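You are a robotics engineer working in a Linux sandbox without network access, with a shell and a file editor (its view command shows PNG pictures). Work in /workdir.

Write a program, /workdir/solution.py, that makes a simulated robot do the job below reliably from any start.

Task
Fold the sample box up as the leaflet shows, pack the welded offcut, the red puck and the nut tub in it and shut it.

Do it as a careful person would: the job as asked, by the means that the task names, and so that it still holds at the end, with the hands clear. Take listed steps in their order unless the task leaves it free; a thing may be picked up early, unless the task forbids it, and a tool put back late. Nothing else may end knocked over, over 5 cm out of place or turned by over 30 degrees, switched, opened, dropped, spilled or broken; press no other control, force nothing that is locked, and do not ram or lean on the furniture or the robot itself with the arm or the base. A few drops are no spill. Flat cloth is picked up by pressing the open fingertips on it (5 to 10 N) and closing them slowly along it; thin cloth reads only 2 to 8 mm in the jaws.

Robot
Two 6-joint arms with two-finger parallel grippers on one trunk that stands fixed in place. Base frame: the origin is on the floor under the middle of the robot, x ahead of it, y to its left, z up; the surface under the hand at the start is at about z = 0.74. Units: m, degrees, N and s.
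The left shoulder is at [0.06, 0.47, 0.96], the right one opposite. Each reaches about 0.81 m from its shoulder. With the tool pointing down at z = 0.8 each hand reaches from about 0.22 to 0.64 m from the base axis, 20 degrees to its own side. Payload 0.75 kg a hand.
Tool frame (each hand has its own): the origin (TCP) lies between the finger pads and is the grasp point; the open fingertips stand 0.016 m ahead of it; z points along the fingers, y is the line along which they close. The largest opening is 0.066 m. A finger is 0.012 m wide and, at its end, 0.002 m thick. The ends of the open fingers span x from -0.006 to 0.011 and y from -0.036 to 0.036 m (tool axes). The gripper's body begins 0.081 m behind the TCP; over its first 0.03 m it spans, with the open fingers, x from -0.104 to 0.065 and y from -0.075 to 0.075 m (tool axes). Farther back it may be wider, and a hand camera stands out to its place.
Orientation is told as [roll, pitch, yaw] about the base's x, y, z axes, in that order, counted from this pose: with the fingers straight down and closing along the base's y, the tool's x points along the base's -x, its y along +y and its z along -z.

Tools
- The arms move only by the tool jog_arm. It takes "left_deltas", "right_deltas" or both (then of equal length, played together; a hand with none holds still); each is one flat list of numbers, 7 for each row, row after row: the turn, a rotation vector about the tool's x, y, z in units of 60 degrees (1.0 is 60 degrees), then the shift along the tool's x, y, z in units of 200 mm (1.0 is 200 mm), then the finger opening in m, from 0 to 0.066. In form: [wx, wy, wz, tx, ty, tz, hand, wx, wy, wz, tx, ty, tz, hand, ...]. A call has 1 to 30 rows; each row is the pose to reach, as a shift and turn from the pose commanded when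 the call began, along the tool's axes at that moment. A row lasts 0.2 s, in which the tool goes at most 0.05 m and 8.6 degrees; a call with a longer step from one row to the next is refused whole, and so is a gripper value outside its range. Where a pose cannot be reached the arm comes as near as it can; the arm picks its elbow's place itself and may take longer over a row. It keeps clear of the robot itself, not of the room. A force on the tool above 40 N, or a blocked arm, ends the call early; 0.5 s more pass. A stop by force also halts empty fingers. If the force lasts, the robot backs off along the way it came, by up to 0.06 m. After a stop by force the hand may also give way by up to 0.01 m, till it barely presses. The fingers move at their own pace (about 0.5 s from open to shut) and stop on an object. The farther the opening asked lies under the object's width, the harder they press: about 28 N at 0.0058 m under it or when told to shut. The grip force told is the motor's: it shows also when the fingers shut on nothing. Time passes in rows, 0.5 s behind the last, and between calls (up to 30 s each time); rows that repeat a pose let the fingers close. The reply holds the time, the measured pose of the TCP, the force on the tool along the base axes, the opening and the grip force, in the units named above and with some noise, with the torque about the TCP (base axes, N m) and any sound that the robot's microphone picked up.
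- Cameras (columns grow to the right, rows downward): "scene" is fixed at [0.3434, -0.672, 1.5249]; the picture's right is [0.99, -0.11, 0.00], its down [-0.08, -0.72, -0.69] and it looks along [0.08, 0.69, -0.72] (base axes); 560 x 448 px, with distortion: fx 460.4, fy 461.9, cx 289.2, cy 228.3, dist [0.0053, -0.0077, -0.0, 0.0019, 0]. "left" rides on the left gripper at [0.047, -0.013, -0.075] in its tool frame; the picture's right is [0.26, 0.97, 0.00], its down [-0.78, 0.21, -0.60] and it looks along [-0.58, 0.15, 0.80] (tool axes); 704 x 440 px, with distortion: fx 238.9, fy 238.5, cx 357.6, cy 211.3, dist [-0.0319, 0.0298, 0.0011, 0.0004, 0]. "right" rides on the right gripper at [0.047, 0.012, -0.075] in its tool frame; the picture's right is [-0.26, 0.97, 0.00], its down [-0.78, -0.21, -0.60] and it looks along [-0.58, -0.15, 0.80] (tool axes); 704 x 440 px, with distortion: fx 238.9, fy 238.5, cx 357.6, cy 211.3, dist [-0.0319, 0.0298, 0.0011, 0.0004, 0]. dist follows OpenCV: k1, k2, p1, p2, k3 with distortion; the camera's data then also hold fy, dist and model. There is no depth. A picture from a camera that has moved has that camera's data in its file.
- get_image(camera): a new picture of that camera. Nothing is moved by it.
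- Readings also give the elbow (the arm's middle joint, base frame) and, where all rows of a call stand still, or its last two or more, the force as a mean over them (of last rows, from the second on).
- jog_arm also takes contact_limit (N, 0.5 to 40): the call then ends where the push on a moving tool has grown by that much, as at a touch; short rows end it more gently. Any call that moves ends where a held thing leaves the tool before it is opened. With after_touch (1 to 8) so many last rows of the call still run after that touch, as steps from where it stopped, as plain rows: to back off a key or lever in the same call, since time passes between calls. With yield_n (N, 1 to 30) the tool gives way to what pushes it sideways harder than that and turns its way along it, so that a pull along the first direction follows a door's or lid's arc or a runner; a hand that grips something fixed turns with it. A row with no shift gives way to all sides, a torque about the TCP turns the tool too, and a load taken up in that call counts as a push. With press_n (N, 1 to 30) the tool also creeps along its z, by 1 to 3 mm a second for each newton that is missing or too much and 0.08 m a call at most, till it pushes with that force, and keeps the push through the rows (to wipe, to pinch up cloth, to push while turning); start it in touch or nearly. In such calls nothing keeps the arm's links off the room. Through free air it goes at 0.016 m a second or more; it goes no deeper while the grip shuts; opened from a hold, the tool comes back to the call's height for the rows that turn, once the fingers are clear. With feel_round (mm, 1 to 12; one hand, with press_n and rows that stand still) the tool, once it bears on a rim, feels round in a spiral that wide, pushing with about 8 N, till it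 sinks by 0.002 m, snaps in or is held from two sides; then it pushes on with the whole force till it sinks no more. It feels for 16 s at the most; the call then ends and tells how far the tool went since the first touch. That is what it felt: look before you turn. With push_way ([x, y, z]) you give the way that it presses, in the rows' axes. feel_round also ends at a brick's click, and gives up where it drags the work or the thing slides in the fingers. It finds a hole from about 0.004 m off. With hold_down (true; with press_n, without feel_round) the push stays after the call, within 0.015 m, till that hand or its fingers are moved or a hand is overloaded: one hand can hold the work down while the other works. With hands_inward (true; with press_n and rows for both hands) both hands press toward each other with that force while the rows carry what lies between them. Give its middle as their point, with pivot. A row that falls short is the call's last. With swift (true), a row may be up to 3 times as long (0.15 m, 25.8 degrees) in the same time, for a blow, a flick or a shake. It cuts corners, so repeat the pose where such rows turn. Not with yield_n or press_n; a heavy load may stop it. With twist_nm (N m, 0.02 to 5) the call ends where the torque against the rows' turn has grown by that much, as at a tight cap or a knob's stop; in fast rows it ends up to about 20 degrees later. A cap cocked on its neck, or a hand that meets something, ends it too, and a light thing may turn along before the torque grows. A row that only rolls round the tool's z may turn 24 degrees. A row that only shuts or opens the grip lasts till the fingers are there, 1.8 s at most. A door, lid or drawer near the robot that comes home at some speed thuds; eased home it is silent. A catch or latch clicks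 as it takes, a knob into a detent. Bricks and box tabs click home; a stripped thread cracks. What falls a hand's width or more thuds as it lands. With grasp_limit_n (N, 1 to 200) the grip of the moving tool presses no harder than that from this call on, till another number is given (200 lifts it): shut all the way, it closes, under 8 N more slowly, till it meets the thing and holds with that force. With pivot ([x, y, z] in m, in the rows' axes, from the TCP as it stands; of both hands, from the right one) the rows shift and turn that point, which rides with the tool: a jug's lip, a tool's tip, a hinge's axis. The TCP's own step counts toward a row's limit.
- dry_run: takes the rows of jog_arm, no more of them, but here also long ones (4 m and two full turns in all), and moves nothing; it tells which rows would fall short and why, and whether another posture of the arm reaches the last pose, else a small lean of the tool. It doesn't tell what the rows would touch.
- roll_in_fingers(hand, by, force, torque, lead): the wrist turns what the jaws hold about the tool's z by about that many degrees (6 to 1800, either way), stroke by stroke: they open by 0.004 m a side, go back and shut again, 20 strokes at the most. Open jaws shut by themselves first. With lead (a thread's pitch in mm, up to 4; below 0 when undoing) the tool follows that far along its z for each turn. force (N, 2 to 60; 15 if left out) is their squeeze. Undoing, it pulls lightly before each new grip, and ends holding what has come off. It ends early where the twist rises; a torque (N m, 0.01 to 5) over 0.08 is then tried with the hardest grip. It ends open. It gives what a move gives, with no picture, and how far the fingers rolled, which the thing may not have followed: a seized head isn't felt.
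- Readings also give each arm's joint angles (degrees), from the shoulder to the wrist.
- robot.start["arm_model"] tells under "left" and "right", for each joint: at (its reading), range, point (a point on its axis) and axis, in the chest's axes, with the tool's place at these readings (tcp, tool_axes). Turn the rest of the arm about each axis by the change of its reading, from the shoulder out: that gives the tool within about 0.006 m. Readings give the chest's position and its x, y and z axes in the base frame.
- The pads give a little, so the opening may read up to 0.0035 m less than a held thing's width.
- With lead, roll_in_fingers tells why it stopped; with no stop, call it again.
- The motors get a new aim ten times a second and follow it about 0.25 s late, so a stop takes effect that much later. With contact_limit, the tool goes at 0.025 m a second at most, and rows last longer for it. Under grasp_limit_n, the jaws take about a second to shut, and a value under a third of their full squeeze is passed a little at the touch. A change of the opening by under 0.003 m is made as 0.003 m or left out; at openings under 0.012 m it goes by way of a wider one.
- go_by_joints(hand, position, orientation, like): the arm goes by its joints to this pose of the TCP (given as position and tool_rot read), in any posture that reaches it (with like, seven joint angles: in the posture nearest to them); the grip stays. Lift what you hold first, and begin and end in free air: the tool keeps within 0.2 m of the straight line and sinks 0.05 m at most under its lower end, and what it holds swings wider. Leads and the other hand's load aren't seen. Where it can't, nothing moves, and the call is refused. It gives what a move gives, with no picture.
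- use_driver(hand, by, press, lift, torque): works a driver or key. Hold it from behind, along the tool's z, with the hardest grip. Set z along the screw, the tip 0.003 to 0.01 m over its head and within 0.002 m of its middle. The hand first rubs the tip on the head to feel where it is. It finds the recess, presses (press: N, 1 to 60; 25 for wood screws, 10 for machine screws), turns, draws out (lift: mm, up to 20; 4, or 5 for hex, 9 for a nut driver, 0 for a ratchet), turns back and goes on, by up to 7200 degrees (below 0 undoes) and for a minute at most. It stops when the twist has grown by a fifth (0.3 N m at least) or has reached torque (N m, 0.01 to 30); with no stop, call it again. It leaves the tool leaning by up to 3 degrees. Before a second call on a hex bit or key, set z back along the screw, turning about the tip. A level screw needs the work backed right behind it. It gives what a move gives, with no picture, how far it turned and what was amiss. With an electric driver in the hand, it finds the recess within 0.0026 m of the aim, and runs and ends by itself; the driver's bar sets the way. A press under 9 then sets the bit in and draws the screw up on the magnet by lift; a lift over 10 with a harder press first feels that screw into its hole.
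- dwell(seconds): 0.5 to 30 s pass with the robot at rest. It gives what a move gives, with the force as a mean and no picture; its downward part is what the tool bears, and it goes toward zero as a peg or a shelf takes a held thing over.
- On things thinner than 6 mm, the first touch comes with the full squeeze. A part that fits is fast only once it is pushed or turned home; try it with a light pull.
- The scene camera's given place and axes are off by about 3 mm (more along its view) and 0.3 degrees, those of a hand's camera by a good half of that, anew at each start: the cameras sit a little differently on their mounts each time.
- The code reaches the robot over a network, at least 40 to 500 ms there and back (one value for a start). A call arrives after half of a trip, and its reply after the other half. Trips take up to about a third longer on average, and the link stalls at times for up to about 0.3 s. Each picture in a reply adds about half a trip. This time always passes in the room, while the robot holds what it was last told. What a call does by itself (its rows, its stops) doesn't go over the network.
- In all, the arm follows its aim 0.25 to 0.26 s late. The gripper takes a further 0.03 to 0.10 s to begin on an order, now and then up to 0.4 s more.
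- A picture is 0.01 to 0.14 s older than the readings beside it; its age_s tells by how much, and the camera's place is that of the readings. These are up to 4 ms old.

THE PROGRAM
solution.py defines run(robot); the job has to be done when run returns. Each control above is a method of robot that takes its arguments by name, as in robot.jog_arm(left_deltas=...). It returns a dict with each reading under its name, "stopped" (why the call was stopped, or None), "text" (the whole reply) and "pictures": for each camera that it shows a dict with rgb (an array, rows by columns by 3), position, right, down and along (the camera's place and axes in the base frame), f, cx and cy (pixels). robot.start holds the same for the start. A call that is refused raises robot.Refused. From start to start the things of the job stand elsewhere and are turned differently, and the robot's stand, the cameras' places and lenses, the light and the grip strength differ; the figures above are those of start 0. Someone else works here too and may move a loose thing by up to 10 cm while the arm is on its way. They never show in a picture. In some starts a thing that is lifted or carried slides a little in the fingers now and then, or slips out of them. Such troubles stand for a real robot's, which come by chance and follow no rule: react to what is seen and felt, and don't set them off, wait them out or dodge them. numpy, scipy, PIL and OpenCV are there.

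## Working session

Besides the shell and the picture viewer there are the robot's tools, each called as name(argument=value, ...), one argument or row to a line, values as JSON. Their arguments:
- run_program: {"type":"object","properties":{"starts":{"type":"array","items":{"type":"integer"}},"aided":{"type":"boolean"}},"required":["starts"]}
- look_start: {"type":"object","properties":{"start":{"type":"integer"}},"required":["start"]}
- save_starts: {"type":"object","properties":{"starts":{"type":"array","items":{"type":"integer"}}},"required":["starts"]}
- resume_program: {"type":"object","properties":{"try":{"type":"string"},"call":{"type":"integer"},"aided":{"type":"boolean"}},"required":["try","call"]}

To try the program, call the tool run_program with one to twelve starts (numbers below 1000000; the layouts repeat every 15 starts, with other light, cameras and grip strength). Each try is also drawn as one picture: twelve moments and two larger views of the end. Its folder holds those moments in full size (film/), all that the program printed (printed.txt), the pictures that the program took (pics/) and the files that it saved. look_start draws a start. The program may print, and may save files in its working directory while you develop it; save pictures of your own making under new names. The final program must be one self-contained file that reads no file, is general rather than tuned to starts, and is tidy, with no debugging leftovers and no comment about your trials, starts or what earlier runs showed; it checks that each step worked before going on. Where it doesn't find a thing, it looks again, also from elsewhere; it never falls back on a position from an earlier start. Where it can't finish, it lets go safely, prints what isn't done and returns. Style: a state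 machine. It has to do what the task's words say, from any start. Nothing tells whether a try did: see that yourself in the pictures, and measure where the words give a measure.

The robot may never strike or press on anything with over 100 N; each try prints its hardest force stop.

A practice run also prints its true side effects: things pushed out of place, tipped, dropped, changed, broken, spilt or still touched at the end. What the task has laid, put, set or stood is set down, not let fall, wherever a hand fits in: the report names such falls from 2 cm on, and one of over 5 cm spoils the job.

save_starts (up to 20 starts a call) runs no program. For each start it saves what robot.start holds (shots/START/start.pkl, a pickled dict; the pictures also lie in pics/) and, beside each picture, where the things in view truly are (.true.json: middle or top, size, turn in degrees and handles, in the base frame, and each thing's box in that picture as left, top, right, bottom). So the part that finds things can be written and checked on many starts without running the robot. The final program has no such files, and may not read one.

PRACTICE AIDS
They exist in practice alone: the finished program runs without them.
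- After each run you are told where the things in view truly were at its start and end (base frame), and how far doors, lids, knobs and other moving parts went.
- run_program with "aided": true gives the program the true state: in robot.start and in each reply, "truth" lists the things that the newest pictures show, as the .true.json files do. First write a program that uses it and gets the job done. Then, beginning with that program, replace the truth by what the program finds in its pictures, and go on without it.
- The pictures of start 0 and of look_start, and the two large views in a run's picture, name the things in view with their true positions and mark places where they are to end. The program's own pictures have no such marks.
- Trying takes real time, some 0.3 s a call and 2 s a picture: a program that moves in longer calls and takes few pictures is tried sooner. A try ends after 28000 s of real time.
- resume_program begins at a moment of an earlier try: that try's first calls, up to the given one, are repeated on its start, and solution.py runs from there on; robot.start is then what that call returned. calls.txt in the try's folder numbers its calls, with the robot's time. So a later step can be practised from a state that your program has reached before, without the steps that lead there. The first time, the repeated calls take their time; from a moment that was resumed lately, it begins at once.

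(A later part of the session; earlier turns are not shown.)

```bash
cd /workdir; ls; ls dev; wc -l dev/*.py
```

```text
dev
pics
runs
shots
solution.py
start0
v
__pycache__
aid.py
ba.py
ba2.py
ba_views.pkl
bot.py
cam.py
core.py
fing.py
fing2.py
flat.py
kin.py
lg.py
lib.py
mont.py
steps.py
t1.py
t2.py
t3.py
t4.py
true_start_pose.npy
   54 dev/aid.py
   23 dev/ba.py
   55 dev/ba2.py
   95 dev/bot.py
   26 dev/cam.py
  669 dev/core.py
   52 dev/fing.py
   18 dev/fing2.py
   40 dev/flat.py
   26 dev/kin.py
   13 dev/lg.py
   71 dev/lib.py
   10 dev/mont.py
  136 dev/steps.py
    9 dev/t1.py
   11 dev/t2.py
   22 dev/t3.py
   16 dev/t4.py
 1346 total
```

```bash
cd /workdir; cat dev/core.py
```

```text
import cv2
import numpy as np
from scipy.ndimage import map_coordinates
from scipy.optimize import least_squares
from scipy.spatial.transform import Rotation

# Lengths are in millimetres, angles in degrees and forces in newtons throughout.

HANDS = ('left', 'right')
X, Y, Z = np.eye(3)
TABLE = 740.0


def vec(*v):
    return np.array(v, float)


def unit(v):
    return np.asarray(v, float) / np.linalg.norm(v)


def rot(v):
    """Rotation matrix of a rotation vector."""
    return cv2.Rodrigues(np.radians(np.asarray(v, float)))[0]


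def rotvec(R):
    return Rotation.from_matrix(R).as_rotvec(degrees=True)


def sin(a):
    return np.sin(np.radians(a))


def cos(a):
    return np.cos(np.radians(a))


def atan2(y, x):
    return np.degrees(np.arctan2(y, x))


def acos(c):
    return np.degrees(np.arccos(np.clip(c, -1, 1)))


def wrap(a):
    return (a + 180) % 360 - 180


def orthonormal(M):
    u, _, vt = np.linalg.svd(np.asarray(M, float))
    return u @ vt


def frame(z, y):
    """Tool axes with the fingers along z, closing as nearly along y as can be."""
    z = unit(z)
    y = unit(y - z * (z @ y))
    return np.c_[np.cross(y, z), y, z]


# ---------------------------------------------------------------- arm kinematics

SHOULDER = {'left': vec(60, 470, 960), 'right': vec(60, -470, 960)}
JOINT_SIGN = {'left': -1.0, 'right': 1.0}
UPPER_ARM, ELBOW_BEND, FOREARM, WRIST_TO_TCP = np.hypot(300, 60), atan2(60, 300), 300.0, 199.7
FLANGE = np.array([[0, 0, 1.0], [0, 1, 0], [-1, 0, 0]])
FINGERS_DOWN = np.diag([-1.0, 1.0, -1.0])
JOINT_RANGE = np.array([[-175, 175], [-104, 70], [2, 178], [-175, 175], [-105, 126], [-175, 175]])
JOINT_STIFFNESS = 1000 * np.radians(vec(48, 280, 280, 78, 40, 10))   # N mm a degree


def forward(hand, q):
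    """TCP, tool axes, and the Jacobian (shift and turn of the TCP for a degree of each joint)."""
    s = JOINT_SIGN[hand]
    waist = rot(Z * s * q[0])
    elbow = SHOULDER[hand] + waist @ rot(Y * (q[1] + ELBOW_BEND)) @ Z * UPPER_ARM
    forearm = waist @ rot(Y * (q[1] + q[2] - 90))
    wrist = elbow + forearm @ X * FOREARM
    rolled = forearm @ rot(X * s * q[3])
    R = rolled @ rot(Y * q[4]) @ rot(X * s * q[5]) @ FLANGE
    p = wrist + WRIST_TO_TCP * R[:, 2]
    axes = np.array([s * Z, waist @ Y, waist @ Y, s * forearm @ X, rolled @ Y, s * R[:, 2]])
    arms = p - np.array([SHOULDER[hand], SHOULDER[hand], elbow, wrist, wrist, wrist])
    return p, R, np.r_[np.radians(np.cross(axes, arms)).T, axes.T]


def inverse(hand, p, R, near=None):
    s = JOINT_SIGN[hand]
    w = p - WRIST_TO_TCP * R[:, 2] - SHOULDER[hand]
    d = np.linalg.norm(w)
    waist = atan2(w[1], w[0])
    shoulder = atan2(np.hypot(w[0], w[1]), w[2]) - ELBOW_BEND \
        - acos((UPPER_ARM ** 2 + d * d - FOREARM ** 2) / (2 * UPPER_ARM * d))
    elbow = acos((d * d - UPPER_ARM ** 2 - FOREARM ** 2) / (2 * UPPER_ARM * FOREARM)) + ELBOW_BEND
    M = (rot(Z * waist) @ rot(Y * (shoulder + elbow - 90))).T @ R @ FLANGE.T
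    q = vec(s * waist, shoulder, elbow, s * atan2(M[1, 0], -M[2, 0]), acos(M[0, 0]), s * atan2(M[0, 1], M[0, 2]))
    flipped = np.r_[q[:3], wrap(q[3] + 180), -q[4], wrap(q[5] + 180)]
    return flipped if near is not None and abs(flipped - near).sum() < abs(q - near).sum() else q


def stretch(hand, p, R):
    """Distance from the shoulder to the wrist."""
    return np.linalg.norm(p - WRIST_TO_TCP * R[:, 2] - SHOULDER[hand])


def servo_lag(q):
    """How far each joint rests from its command: a sag, and half the width of its friction band."""
    reach = UPPER_ARM * sin(q[1] + ELBOW_BEND) + FOREARM * sin(q[1] + q[2])
    lowering, raising = 0.22, 1.65 + (reach - 380) * 0.005
    return vec(0, (raising + lowering) / 2, 0.42, 0, 0.1, 0), vec(0.08, (raising - lowering) / 2, 0.55, 0.2, 0.25, 0.15)


# ---------------------------------------------------------------- the box

CARD = 3.0


class Panel:
    """A piece of the blank. Box axes: from the middle of the base, y toward the lid, z up from the table."""

    def __init__(self, parent, pivot, axis, outline):
        self.parent, self.axis = parent, np.asarray(axis, float)
        self.pivot = vec(*pivot, CARD / 2)
        self.outline = np.array(outline, float)


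def whole(half):
    return half + [(-x, y) for x, y in half[::-1]]


def lay_out_blank():
    panels = {
        'base': Panel(None, (0, 0), Z, whole([(84, -59.2), (84, 59)])),
        'front': Panel('base', (0, -59.2), -X, whole([(84, -59.2), (85.5, -64), (85.5, -96.4)])),
        'top': Panel('front', (0, -96.4), -X, whole([(81.2, -96.4), (81.2, -103.1)])),
        'inner': Panel('top', (0, -103.1), -X, whole([(81.2, -103.1), (78.4, -138), (63, -138), (61.6, -141),
                                                      (30, -141), (28.6, -138)])),
        'back': Panel('base', (0, 59), X, whole([(84, 59), (84, 96)])),
        'lid': Panel('back', (0, 96), X, whole([(79.7, 96), (79.7, 204)])),
        'flap': Panel('lid', (0, 204), X, whole([(74.5, 204), (63.3, 232.7)])),
    }
    for s in (1, -1):
        def mirrored(points):
            return [(s * x, y) for x, y in points]
        panels['side', s] = Panel('base', (84 * s, 0), -s * Y, mirrored([(84, -56.2), (120.9, -56.2), (120.9, 56.2), (84, 56.2)]))
        panels['front ear', s] = Panel(('side', s), (0, -55.7), -X, mirrored([(87, -56.2), (87, -103), (109, -103), (119, -83), (119, -56.2)]))
        panels['back ear', s] = Panel(('side', s), (0, 55.7), X, mirrored([(87, 56.2), (87, 100.1), (109, 100.1), (119, 80.2), (119, 56.2)]))
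        panels['wing', s] = Panel('lid', (79.5 * s, 0), -s * Y, mirrored([(79.7, 197.5), (108.4, 186.5), (108.4, 134.6), (102.8, 122.9), (96.9, 113.7),
                                                                          (91.2, 107.7), (85.2, 103.8), (79.7, 102.7)]))
    return panels


PANELS = lay_out_blank()
NAMES = list(PANELS)
HINGES = NAMES[1:]


def chain(name):
    return [] if name == 'base' else chain(PANELS[name].parent) + [name]


def place_panels(angles, origin=np.zeros(3), axes=np.eye(3)):
    """Rotation and shift that take each panel from the flat blank to its place."""
    placed = {'base': (axes, origin)}
    for name in HINGES:
        panel = PANELS[name]
        R, t = placed[panel.parent]
        turn = rot(panel.axis * angles.get(name, 0.0))
        placed[name] = (R @ turn, t + R @ (panel.pivot - turn @ panel.pivot))
    return placed


def inside(outline, points):
    a, b = outline, np.roll(outline, -1, 0)
    x, y = points[:, :1], points[:, 1:2]
    crossing = a[:, 0] + (y - a[:, 1]) * (b[:, 0] - a[:, 0]) / (b[:, 1] - a[:, 1] + 1e-12)
    return (((a[:, 1] > y) != (b[:, 1] > y)) & (x < crossing)).sum(1) % 2 == 1


def sample_edges(step=4.0):
    """Points along the panels' edges: panel number, place on the blank, outward normal, and whether it is a crease."""
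    rows = []
    for number, panel in enumerate(PANELS.values()):
        for a, b in zip(panel.outline, np.roll(panel.outline, -1, 0)):
            length = np.linalg.norm(b - a)
            if length < 8:
                continue
            normal = vec(b[1] - a[1], a[0] - b[0]) / length
            if inside(panel.outline, ((a + b) / 2 + normal)[None])[0]:
                normal = -normal
            for share in np.linspace(2.5 / length, 1 - 2.5 / length, max(2, int(length / step))):
                point = a + (b - a) * share
                crease = any(inside(other.outline, (point + 0.5 * normal)[None])[0] for other in PANELS.values())
                rows.append((number, *point, CARD / 2, *normal, 0, crease))
    rows = np.array(rows)
    return rows[:, 0].astype(int), rows[:, 1:4], rows[:, 4:7], rows[:, 7] > 0


EDGE_PANEL, EDGE_POINT, EDGE_NORMAL, EDGE_IS_CREASE = sample_edges()


def cast(placed, eye, targets):
    """For each ray from the eye to a target and each panel: at what share of the way the ray meets it (inf if never)."""
    hits = np.full((len(targets), len(NAMES)), np.inf)
    for number, name in enumerate(NAMES):
        R, t = placed[name]
        start = (eye - t) @ R
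        ways = (targets - eye) @ R
        for level in (CARD, 0.0) if start[2] < CARD / 2 else (0.0, CARD):
            share = (level - start[2]) / (ways[:, 2] + 1e-12)
            met = (share > 0) & inside(PANELS[name].outline, start[:2] + share[:, None] * ways[:, :2])
            hits[met, number] = share[met]
    return hits


# ---------------------------------------------------------------- cameras

MOUNT = {
    'left': (vec(47, -12.5, -75), orthonormal([[0.2574, -0.7752, -0.5769], [0.9663, 0.2064, 0.1537], [0, -0.597, 0.8022]])),
    'right': (vec(47, 12.5, -75), orthonormal([[-0.2554, -0.7753, -0.5777], [0.9668, -0.2052, -0.152], [0, -0.5973, 0.802]])),
}
TIP = vec(3.5, 0, 16.4)   # middle of the closed fingertips, in tool axes


class View:
    """A picture, with the lens and the place of its camera."""

    def __init__(self, picture):
        self.rgb = np.asarray(picture['rgb'], np.float32)
        self.eye = 1000 * np.array(picture['position'], float)
        self.axes = orthonormal(np.array([picture['right'], picture['down'], picture['along']]).T)
        self.K = np.array([[picture['f'], 0, picture['cx']], [0, picture.get('fy', picture['f']), picture['cy']], [0, 0, 1.0]])
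        self.dist = np.array(picture.get('dist', np.zeros(5)), float)

    def project(self, points):
        c = (points - self.eye) @ self.axes
        depth = np.maximum(c[..., 2], 0.1)
        x, y = c[..., 0] / depth, c[..., 1] / depth
        k1, k2, p1, p2, k3 = self.dist
        r2 = np.minimum(x * x + y * y, 6)
        gain = 1 + r2 * (k1 + r2 * (k2 + r2 * k3))
        u = x * gain + 2 * p1 * x * y + p2 * (r2 + 2 * x * x)
        v = y * gain + p1 * (r2 + 2 * y * y) + 2 * p2 * x * y
        return np.stack([self.K[0, 0] * u + self.K[0, 2], self.K[1, 1] * v + self.K[1, 2]], -1)

    def rays(self, pixels):
        flat = cv2.undistortPointsIter(np.asarray(pixels, float).reshape(-1, 1, 2), self.K, self.dist, None, None, (3, 30, 1e-9))
        return np.c_[flat.reshape(-1, 2), np.ones(len(flat))] @ self.axes.T

    def on_level(self, pixels, z):
        rays = self.rays(pixels)
        return self.eye + rays * ((z - self.eye[2]) / rays[:, 2])[:, None]

    def colours(self, pixels):
        at = [pixels[..., 1], pixels[..., 0]]
        return np.stack([map_coordinates(self.rgb[..., k], at, order=1) for k in range(3)], -1)

    def normals(self, points, along, outward):
        """Pixels of points on edges, and the edges' outward normals in the picture."""
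        pixels = self.project(points)
        tangent = self.project(points + 0.1 * along) - pixels
        normal = np.c_[tangent[:, 1], -tangent[:, 0]] / (np.linalg.norm(tangent, axis=1)[:, None] + 1e-9)
        return pixels, normal * np.sign(((self.project(points + 0.1 * outward) - pixels) * normal).sum(1))[:, None]

    def find_steps(self, pixels, normals, reach, accept):
        """How far along each normal the nearest strong step in colour lies that `accept` allows (nan if none)."""
        half = 5
        offsets = np.arange(-np.ceil(reach.max()) - half / 2, np.ceil(reach.max()) + half / 2 + 0.1, 0.5)
        across = np.c_[normals[:, 1], -normals[:, 0]][:, None]
        line = pixels[:, None] + offsets[None, :, None] * normals[:, None]
        colour = sum(self.colours(line + k * across) for k in (-1, 0, 1)) / 3
        within, beyond = colour[:, :-2 * half], colour[:, 2 * half:]
        middle = offsets[half:-half]
        strength = np.linalg.norm(colour[:, half + 2:2 - half] - colour[:, half - 2:-half - 2], axis=-1)
        peak = np.zeros(strength.shape, bool)
        peak[:, 1:-1] = (strength[:, 1:-1] >= strength[:, :-2]) & (strength[:, 1:-1] >= strength[:, 2:])
        allowed = peak & accept(within, beyond) & (abs(middle) <= reach[:, None]) & (strength > 7)
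        score = np.where(allowed, np.minimum(strength, 40) * (1.3 - abs(middle) / reach[:, None]), 0)
        best, rows = np.clip(score.argmax(1), 1, len(middle) - 2), np.arange(len(pixels))
        a, b, c = (strength[rows, best + k] for k in (-1, 0, 1))
        found = middle[best] + 0.25 * (a - c) / np.minimum(a - 2 * b + c, -1e-6)
        return np.where(score.max(1) > 0, found, np.nan)


def is_dark(c):
    return c.max(-1) < 62


def is_card(c):
    r, g, b = c[..., 0], c[..., 1], c[..., 2]
    return (r > 1.05 * g) & (r < 1.5 * g) & (b < 0.9 * g) & (b > 0.45 * g) & (r > 55)


def is_green(c):
    return (c[..., 1] > 1.17 * c[..., 0]) & (c[..., 1] > c[..., 2]) & (c[..., 1] > 30)


def finger_lines(opening):
    """Points, directions and outward sides of the edges that the hand's camera sees of its fingers."""
    rows = []
    for s in (1, -1):
        gap = opening / 2
        rows += [(x, s * gap, 16.5, *X, *Z) for x in np.linspace(0, 7, 8)]
        rows += [(-1.35 - 0.359 * d, s * (gap + 0.098 * d), 16.56 - d, 0.359, -0.098 * s, 1, *-X) for d in np.linspace(3, 42, 14)]
        rows += [(8.23 + 0.213 * d, s * (gap + 2.76 + 0.395 * d), 16.56 - d, 0.213, 0.395 * s, -1, *X) for d in np.linspace(3, 25, 12)]
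    rows = np.array(rows)
    return rows[:, :3], rows[:, 3:6], rows[:, 6:]


def calibrate_mount(hand, picture, opening):
    """Where the camera sits on the hand, told by the outline of the open fingers."""
    view = View(picture)
    points, along, outward = finger_lines(opening)

    def seat(x):
        view.eye, view.axes = MOUNT[hand][0] + x[:3], rot(x[3:]) @ MOUNT[hand][1]

    x = np.zeros(6)
    for reach, scale in ((11, 3), (4, 1), (2, 0.3)):
        seat(x)
        pixels, normals = view.normals(points, along, outward)
        steps = view.find_steps(pixels, normals, np.full(len(points), reach),
                                lambda a, b: (a.max(-1) < 80) & (b.max(-1) > a.max(-1) + 25))
        seen = np.isfinite(steps)

        def misfit(x):
            seat(x)
            return np.r_[(((view.project(points) - pixels) * normals).sum(1) - steps)[seen], 0.2 * x[:3], 3 * x[3:]]
        x = least_squares(misfit, x, loss='soft_l1', f_scale=scale).x
    seat(x)
    return view.eye, view.axes


# ---------------------------------------------------------------- what is known of the box and the arms

POSE, ANGLES = slice(0, 6), slice(6, 6 + len(HINGES))
ARM = {'left': slice(21, 30), 'right': slice(30, 39)}
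SCENE, JITTER, STATE_SIZE = slice(39, 45), slice(45, 51), 51
SLOT = {name: ANGLES.start + k for k, name in enumerate(HINGES)}


class Belief:
    """Gaussian estimate of the box's pose, its hinge angles, the arms' joint offsets and the scene camera's seat."""

    def __init__(self):
        self.x = np.zeros(STATE_SIZE)
        self.x[2] = TABLE
        spread = np.full(STATE_SIZE, 0.02)
        spread[SCENE] = [4, 4, 4, 0.35, 0.35, 0.35]
        for hand in HANDS:
            spread[ARM[hand]] = [0.8, 0.8, 0.8, 2, 1.5, 2.5, 3, 3, 3]
        self.cov = np.diag(spread ** 2)
        self.mount = dict(MOUNT)

    def copy(self):
        other = Belief()
        other.x, other.cov, other.mount = self.x.copy(), self.cov.copy(), self.mount
        return other

    def reset(self, index, value, spread):
        index = np.arange(STATE_SIZE)[index]
        self.x[index], self.cov[index], self.cov[:, index] = value, 0, 0
        self.cov[index, index] = np.square(spread)

    def loosen(self, shift, turn):
        """Allow for the box having slid on the table."""
        self.cov[[0, 1, 5], [0, 1, 5]] += vec(shift, shift, turn) ** 2

    def expect(self, name, angle, spread):
        self.reset(SLOT[name], angle, spread)

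    def angle(self, name):
        return self.x[SLOT[name]]

    def spread(self, name):
        return np.sqrt(self.cov[SLOT[name], SLOT[name]])

    @property
    def angles(self):
        return dict(zip(HINGES, self.x[ANGLES]))

    @property
    def origin(self):
        return self.x[:3].copy()

    @property
    def axes(self):
        return rot(vec(self.x[3], self.x[4], 0)) @ rot(Z * self.x[5])

    def to_world(self, point):
        return self.origin + np.asarray(point, float) @ self.axes.T

    def to_box(self, point):
        return (point - self.origin) @ self.axes

    def placed(self):
        return place_panels(self.angles, self.origin, self.axes)

    def tool(self, hand, q):
        offsets = self.x[ARM[hand]]
        p, R, jacobian = forward(hand, q + offsets[:6])
        return p + offsets[6:], R, jacobian

    def joints(self, hand, p, R, near=None):
        offsets = self.x[ARM[hand]]
        return inverse(hand, p - offsets[6:], R, near) - offsets[:6]

    def seat(self, view, camera, given):
        """Put the view's camera where the estimate has it. Returns how it shifts and turns with the state."""
        change = np.zeros((6, STATE_SIZE))
        if camera == 'scene':
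            view.eye, view.axes = given[0] + self.x[SCENE][:3], rot(self.x[SCENE][3:]) @ given[1]
            change[:, SCENE] = np.eye(6)
            return change
        p, R, jacobian = self.tool(camera, given)
        arm = R @ self.mount[camera][0]
        view.eye, view.axes = p + arm + self.x[JITTER][:3], rot(self.x[JITTER][3:]) @ R @ self.mount[camera][1]
        jacobian[:3] += np.radians(np.cross(jacobian[3:].T, arm)).T
        change[:, ARM[camera]] = np.c_[jacobian, np.eye(6)[:, :3]]
        change[:, JITTER] = np.eye(6)
        return change

    def edges(self, view, camera_change):
        """The box's edges that the view should show: pixels, normals, their change with the state, and whether card lies behind."""
        placed = self.placed()
        R = np.array([placed[name][0] for name in NAMES])[EDGE_PANEL]
        t = np.array([placed[name][1] for name in NAMES])[EDGE_PANEL]
        points = np.einsum('nij,nj->ni', R, EDGE_POINT) + t
        outward, up = np.einsum('nij,nj->ni', R, EDGE_NORMAL), R[:, :, 2]
        along = np.cross(up, outward)
        _, normals = view.normals(points, along, outward)
        lean = ((view.project(points + up) - view.project(points)) * normals).sum(1)
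        points = points + up * np.sign(lean)[:, None] * CARD / 2
        pixels = view.project(points)
        gradient = np.stack([((view.project(points + 0.05 * e) - pixels) * normals).sum(1) / 0.05 for e in np.eye(3)], 1)
        scale = np.linalg.norm(gradient, axis=1) + 1e-9
        height, width = view.rgb.shape[:2]
        shown = (pixels.min(1) > 5) & (pixels[:, 0] < width - 6) & (pixels[:, 1] < height - 6) \
            & ((points - view.eye) @ view.axes[:, 2] > 25)
        sideways = gradient / scale[:, None] ** 2
        distance = np.linalg.norm(points - view.eye, axis=1)
        shown &= (1 - cast(placed, view.eye, points + 0.5 * sideways).min(1)) * distance < 2.5
        behind = np.minimum(cast(placed, view.eye, points + 1.5 * sideways).min(1), cast(placed, view.eye, points + 4 * sideways).min(1))
        on_card = np.isfinite(behind)
        shown &= ~on_card | ((behind - 1) * distance > 5)

        def turning(pivot):
            return np.radians(np.cross(points - pivot, gradient))
        change = -np.c_[gradient, turning(view.eye)] @ camera_change
        change[:, POSE] += np.c_[gradient, turning(self.origin)]
        for name in HINGES:
            R, t = placed[name]
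            moved = np.isin(EDGE_PANEL, [k for k, other in enumerate(NAMES) if name in chain(other)])
            change[:, SLOT[name]] = moved * (turning(R @ PANELS[name].pivot + t) @ (R @ PANELS[name].axis))
        return np.nonzero(shown)[0], pixels[shown], normals[shown], change[shown], on_card[shown]

    def absorb(self, view, camera, given):
        """Fit the estimate to the edges in a view. Returns the edge points that fit, and those that were looked for."""
        self.reset(JITTER, 0, [0.4, 0.4, 0.4, 0.06, 0.06, 0.06])
        prior, information = self.x.copy(), np.linalg.inv(self.cov)
        fitting = index = np.zeros(0, int)
        for limit, tolerance in ((30, 6), (18, 3), (10, 1.5), (5, 0.8), (3, 0.5), (2, 0.4)):
            index, pixels, normals, change, on_card = self.edges(view, self.seat(view, camera, given))
            if len(index) < 8:
                break
            reach = np.clip(3 * np.sqrt(((change @ self.cov) * change).sum(1)), 2, limit)
            steps = view.find_steps(pixels, normals, reach, lambda a, b: is_card(a) & np.where(
                on_card[:, None], is_card(b), ~is_card(b) & (is_green(b) | ~is_dark(b))))
            seen = np.isfinite(steps)
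            H, steps, noise = change[seen], steps[seen], np.where(on_card[seen], 2.5, 1.0) * (0.6 + tolerance)
            update = np.zeros(STATE_SIZE)
            for easing in (3, 1.5, 1, 1):
                weight = 1 / (1 + ((steps - H @ update) / (tolerance * easing)) ** 2) / noise ** 2
                total = information + H.T @ (weight[:, None] * H)
                update = np.linalg.solve(total, H.T @ (weight * steps) + information @ (prior - self.x))
            self.x += update
            fitting = index[seen][abs(steps - H @ update) < 1]
        else:
            self.cov = np.linalg.inv(total)
        self.seat(view, camera, given)
        return fitting, index


# ---------------------------------------------------------------- moving the arms

OPEN = 66.0


class Trouble(Exception):
    """A move or a step did not go as planned."""


class Aim:
    """What a hand is to do: its TCP, tool axes, finger opening, and the force it puts on what it touches."""

    def __init__(self, p, R, opening, push=(0, 0, 0)):
        self.p, self.R, self.opening, self.push = np.asarray(p, float), R, opening, np.asarray(push, float)

    @staticmethod
    def tip(point, R, opening, finger=0, push=(0, 0, 0)):
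        """With the end of one finger (+1 or -1), or the middle between both (0), at a point."""
        return Aim(point - R @ (TIP + Y * finger * opening / 2), R, opening, push)

    def fingertip(self, finger=0):
        return self.p + self.R @ (TIP + Y * finger * self.opening / 2)

    def but(self, shift=(0, 0, 0), opening=None, push=None):
        return Aim(self.p + shift, self.R, self.opening if opening is None else opening, self.push if push is None else push)

    def toward(self, other, share):
        def mix(a, b):
            return a + (b - a) * share
        return Aim(mix(self.p, other.p), self.R @ rot(share * rotvec(self.R.T @ other.R)),
                   mix(self.opening, other.opening), mix(self.push, other.push))


class Arm:
    def __init__(self, hand, reply):
        self.hand = hand
        self.read(reply)
        self.wanted = self.q.copy()                    # joint readings aimed at
        self.sent = self.q - servo_lag(self.q)[0]      # joint angles of the last command
        self.way = np.zeros(6)                         # which way each joint last went
        self.aimed_opening, self.push = min(self.opening, OPEN), np.zeros(3)
        self.resting = self.q.copy()                   # `wanted`, without the part that makes the push

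    def read(self, reply):
        hand = self.hand
        R = Rotation.from_euler('xyz', reply[hand + '_tool_rot'], degrees=True).as_matrix() @ FINGERS_DOWN
        self.q = inverse(hand, 1000 * np.array(reply[hand + '_position']), R, np.delete(reply[hand + '_joint angles'], 2))
        self.opening, self.force = 1000 * reply[hand + '_opening'], np.array(reply[hand + '_force'])

    def rows(self, belief, aims):
        """jog_arm rows for the aims, led so as to make up for the joints' sag and friction."""
        start, axes, _ = forward(self.hand, self.sent)
        rows = []
        for aim in aims:
            self.resting = q = belief.joints(self.hand, aim.p, aim.R, self.resting)
            q = q + forward(self.hand, q)[2][:3].T @ aim.push / np.radians(1) / JOINT_STIFFNESS
            self.way = np.clip(self.way + (q - self.wanted) / 0.15, -1, 1)
            sag, band = servo_lag(q)
            self.wanted, self.sent = q, q - sag + band * self.way * max(0, 1 - np.linalg.norm(aim.push) / 14)
            self.aimed_opening, self.push = aim.opening, aim.push
            p, R, _ = forward(self.hand, self.sent)
            rows += [*rotvec(axes.T @ R) / 60, *(p - start) @ axes / 200, np.clip(aim.opening, 0, OPEN) / 1000]
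        return [float(v) for v in rows]

    def settle(self):
        """In free air the readings tell where the command really lies."""
        sag, band = servo_lag(self.q)
        middle = self.q - sag
        self.sent = np.where(abs(self.way) > 0.99, middle + band * self.way,
                             np.clip(self.sent, middle - 1.3 * band, middle + 1.3 * band))

    def halt(self):
        self.sent, self.wanted, self.resting = self.q.copy(), self.q.copy(), self.q.copy()
        self.way, self.push = np.zeros(6), np.zeros(3)


class Body:
    """The robot: moves its hands to aims given in true places, and keeps the belief up to date with its pictures."""

    def __init__(self, robot):
        self.robot = robot
        self.arms = {hand: Arm(hand, robot.start) for hand in HANDS}
        self.belief = Belief()

    def call(self, control, **arguments):
        reply = getattr(self.robot, control)(**arguments)
        if 'left_position' in reply:
            for arm in self.arms.values():
                arm.read(reply)
        return reply

    def aim(self, hand):
        arm = self.arms[hand]
        return Aim(*self.belief.tool(hand, arm.resting)[:2], arm.aimed_opening, arm.push)

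    def actual(self, hand):
        arm = self.arms[hand]
        return Aim(*self.belief.tool(hand, arm.q)[:2], arm.opening)

    def move(self, paths, step=25.0, turn=6.0, stay=0, free=False, **options):
        """Take each hand through its list of aims (of equal length), at most `step` mm and `turn` degrees a row."""
        paths = {hand: [self.aim(hand)] + list(path) for hand, path in paths.items()}
        aims = {hand: [] for hand in paths}
        for k in range(1, len(next(iter(paths.values())))):
            pairs = {hand: (path[k - 1], path[k]) for hand, path in paths.items()}
            count = int(np.ceil(max(max(np.linalg.norm(b.p - a.p) / step, np.linalg.norm(rotvec(a.R.T @ b.R)) / turn,
                                        np.linalg.norm(b.push - a.push) / 4, 0.5) for a, b in pairs.values()) - 1e-6))
            for hand, (a, b) in pairs.items():
                aims[hand] += [a.toward(b, (i + 1) / count) for i in range(count)]
        for hand, row in aims.items():
            row += row[-1:] * stay
            for aim in row:
                if not reachable(hand, aim):
                    raise Trouble(f'the {hand} hand cannot reach {aim.p.round()}')
        for first in range(0, len(row), 30):
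            deltas = {hand + '_deltas': self.arms[hand].rows(self.belief, aims[hand][first:first + 30]) for hand in aims}
            reply = self.call('jog_arm', **deltas, **options)
            if reply['stopped']:
                for arm in self.arms.values():
                    arm.halt()
                raise Trouble(reply['stopped'])
        if free:
            for hand in aims:
                self.arms[hand].settle()
        return reply

    def picture(self, camera):
        return self.call('get_image', camera=camera)['pictures'][camera]

    def look(self, camera):
        view = View(self.picture(camera))
        given = (view.eye, view.axes) if camera == 'scene' else self.arms[camera].q
        view.fitting, view.sought = self.belief.absorb(view, camera, given)
        return view


def reachable(hand, aim, margin=0.0):
    q = inverse(hand, aim.p, aim.R)
    return stretch(hand, aim.p, aim.R) < 600 - margin \
        and bool(((q > JOINT_RANGE[:, 0] + 2 + margin / 2) & (q < JOINT_RANGE[:, 1] - 2 - margin / 2)).all())


# ---------------------------------------------------------------- room for the hands

def hand_spheres(hand, aim):
    """The gripper and wrist, without the fingertips, as rows of centre and radius."""
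    gap = aim.opening / 2
    rows = [(0, s * (gap + out), z, r) for s in (1, -1) for out, z, r in ((13, -30, 13), (21, -57, 19))]
    rows += [(0, y, -97, 22) for y in (-55, -28, 0, 28, 55)]
    rows += [(-84, 0, -104, 29), (-48, 0, -115, 24), (48, MOUNT[hand][0][1], -86, 19),
             (0, 0, -135, 36), (0, 0, -170, 36), (0, 0, -200, 40)]
    rows = np.array(rows, float)
    return np.c_[aim.p + rows[:, :3] @ aim.R.T, rows[:, 3]]


def gap_between(spheres, others):
    distance = np.linalg.norm(spheres[:, None, :3] - others[None, :, :3], axis=-1)
    return (distance - spheres[:, None, 3] - others[None, :, 3]).min()


def freedom(hand, aim, obstacles=None):
    """The least of the margins, in mm, that an aim leaves to the arm's limits, the table, the robot's plate and obstacles."""
    q = inverse(hand, aim.p, aim.R)
    spheres = hand_spheres(hand, aim)
    centres, radii = spheres[:, :3], spheres[:, 3]
    to_plate = np.hypot(np.maximum(centres[:, 0] - 177, 0), np.maximum(centres[:, 2] - 830, 0)) - radii
    margins = [588 - stretch(hand, aim.p, aim.R), 2 * (np.minimum(q - JOINT_RANGE[:, 0], JOINT_RANGE[:, 1] - q).min() - 8),
               2 * (q[4] - 8), to_plate.min() - 22, 3 * ((centres[:, 2] - radii).min() - TABLE - 6)]
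    if obstacles is not None and len(obstacles):
        margins.append(2 * gap_between(spheres, obstacles))
    return min(margins)


def tool_axes(across, lean=0.0, roll=0.0, flip=1):
    """Fingers that close along the level direction `across`, with the wrist first leaned along
    Z x across by `lean` and then rolled toward `across` by `roll`. Finger `flip` is on the side of `across`."""
    along = np.cross(Z, across)
    return rot(along * roll) @ frame(-Z * cos(lean) - along * sin(lean), flip * across)


def touch(point, R, opening, finger=0, push=(0, 0, 0)):
    """The aim that brings the lowest corner of a fingertip down on a point."""
    corners = np.array([(x, y * s, 0) for x in (-4.8, 4.8) for y in (0, 2.6) for s in ([finger] if finger else [1, -1])]) @ R.T
    return Aim.tip(point - Z * corners[:, 2].min(), R, opening, finger, push)
```

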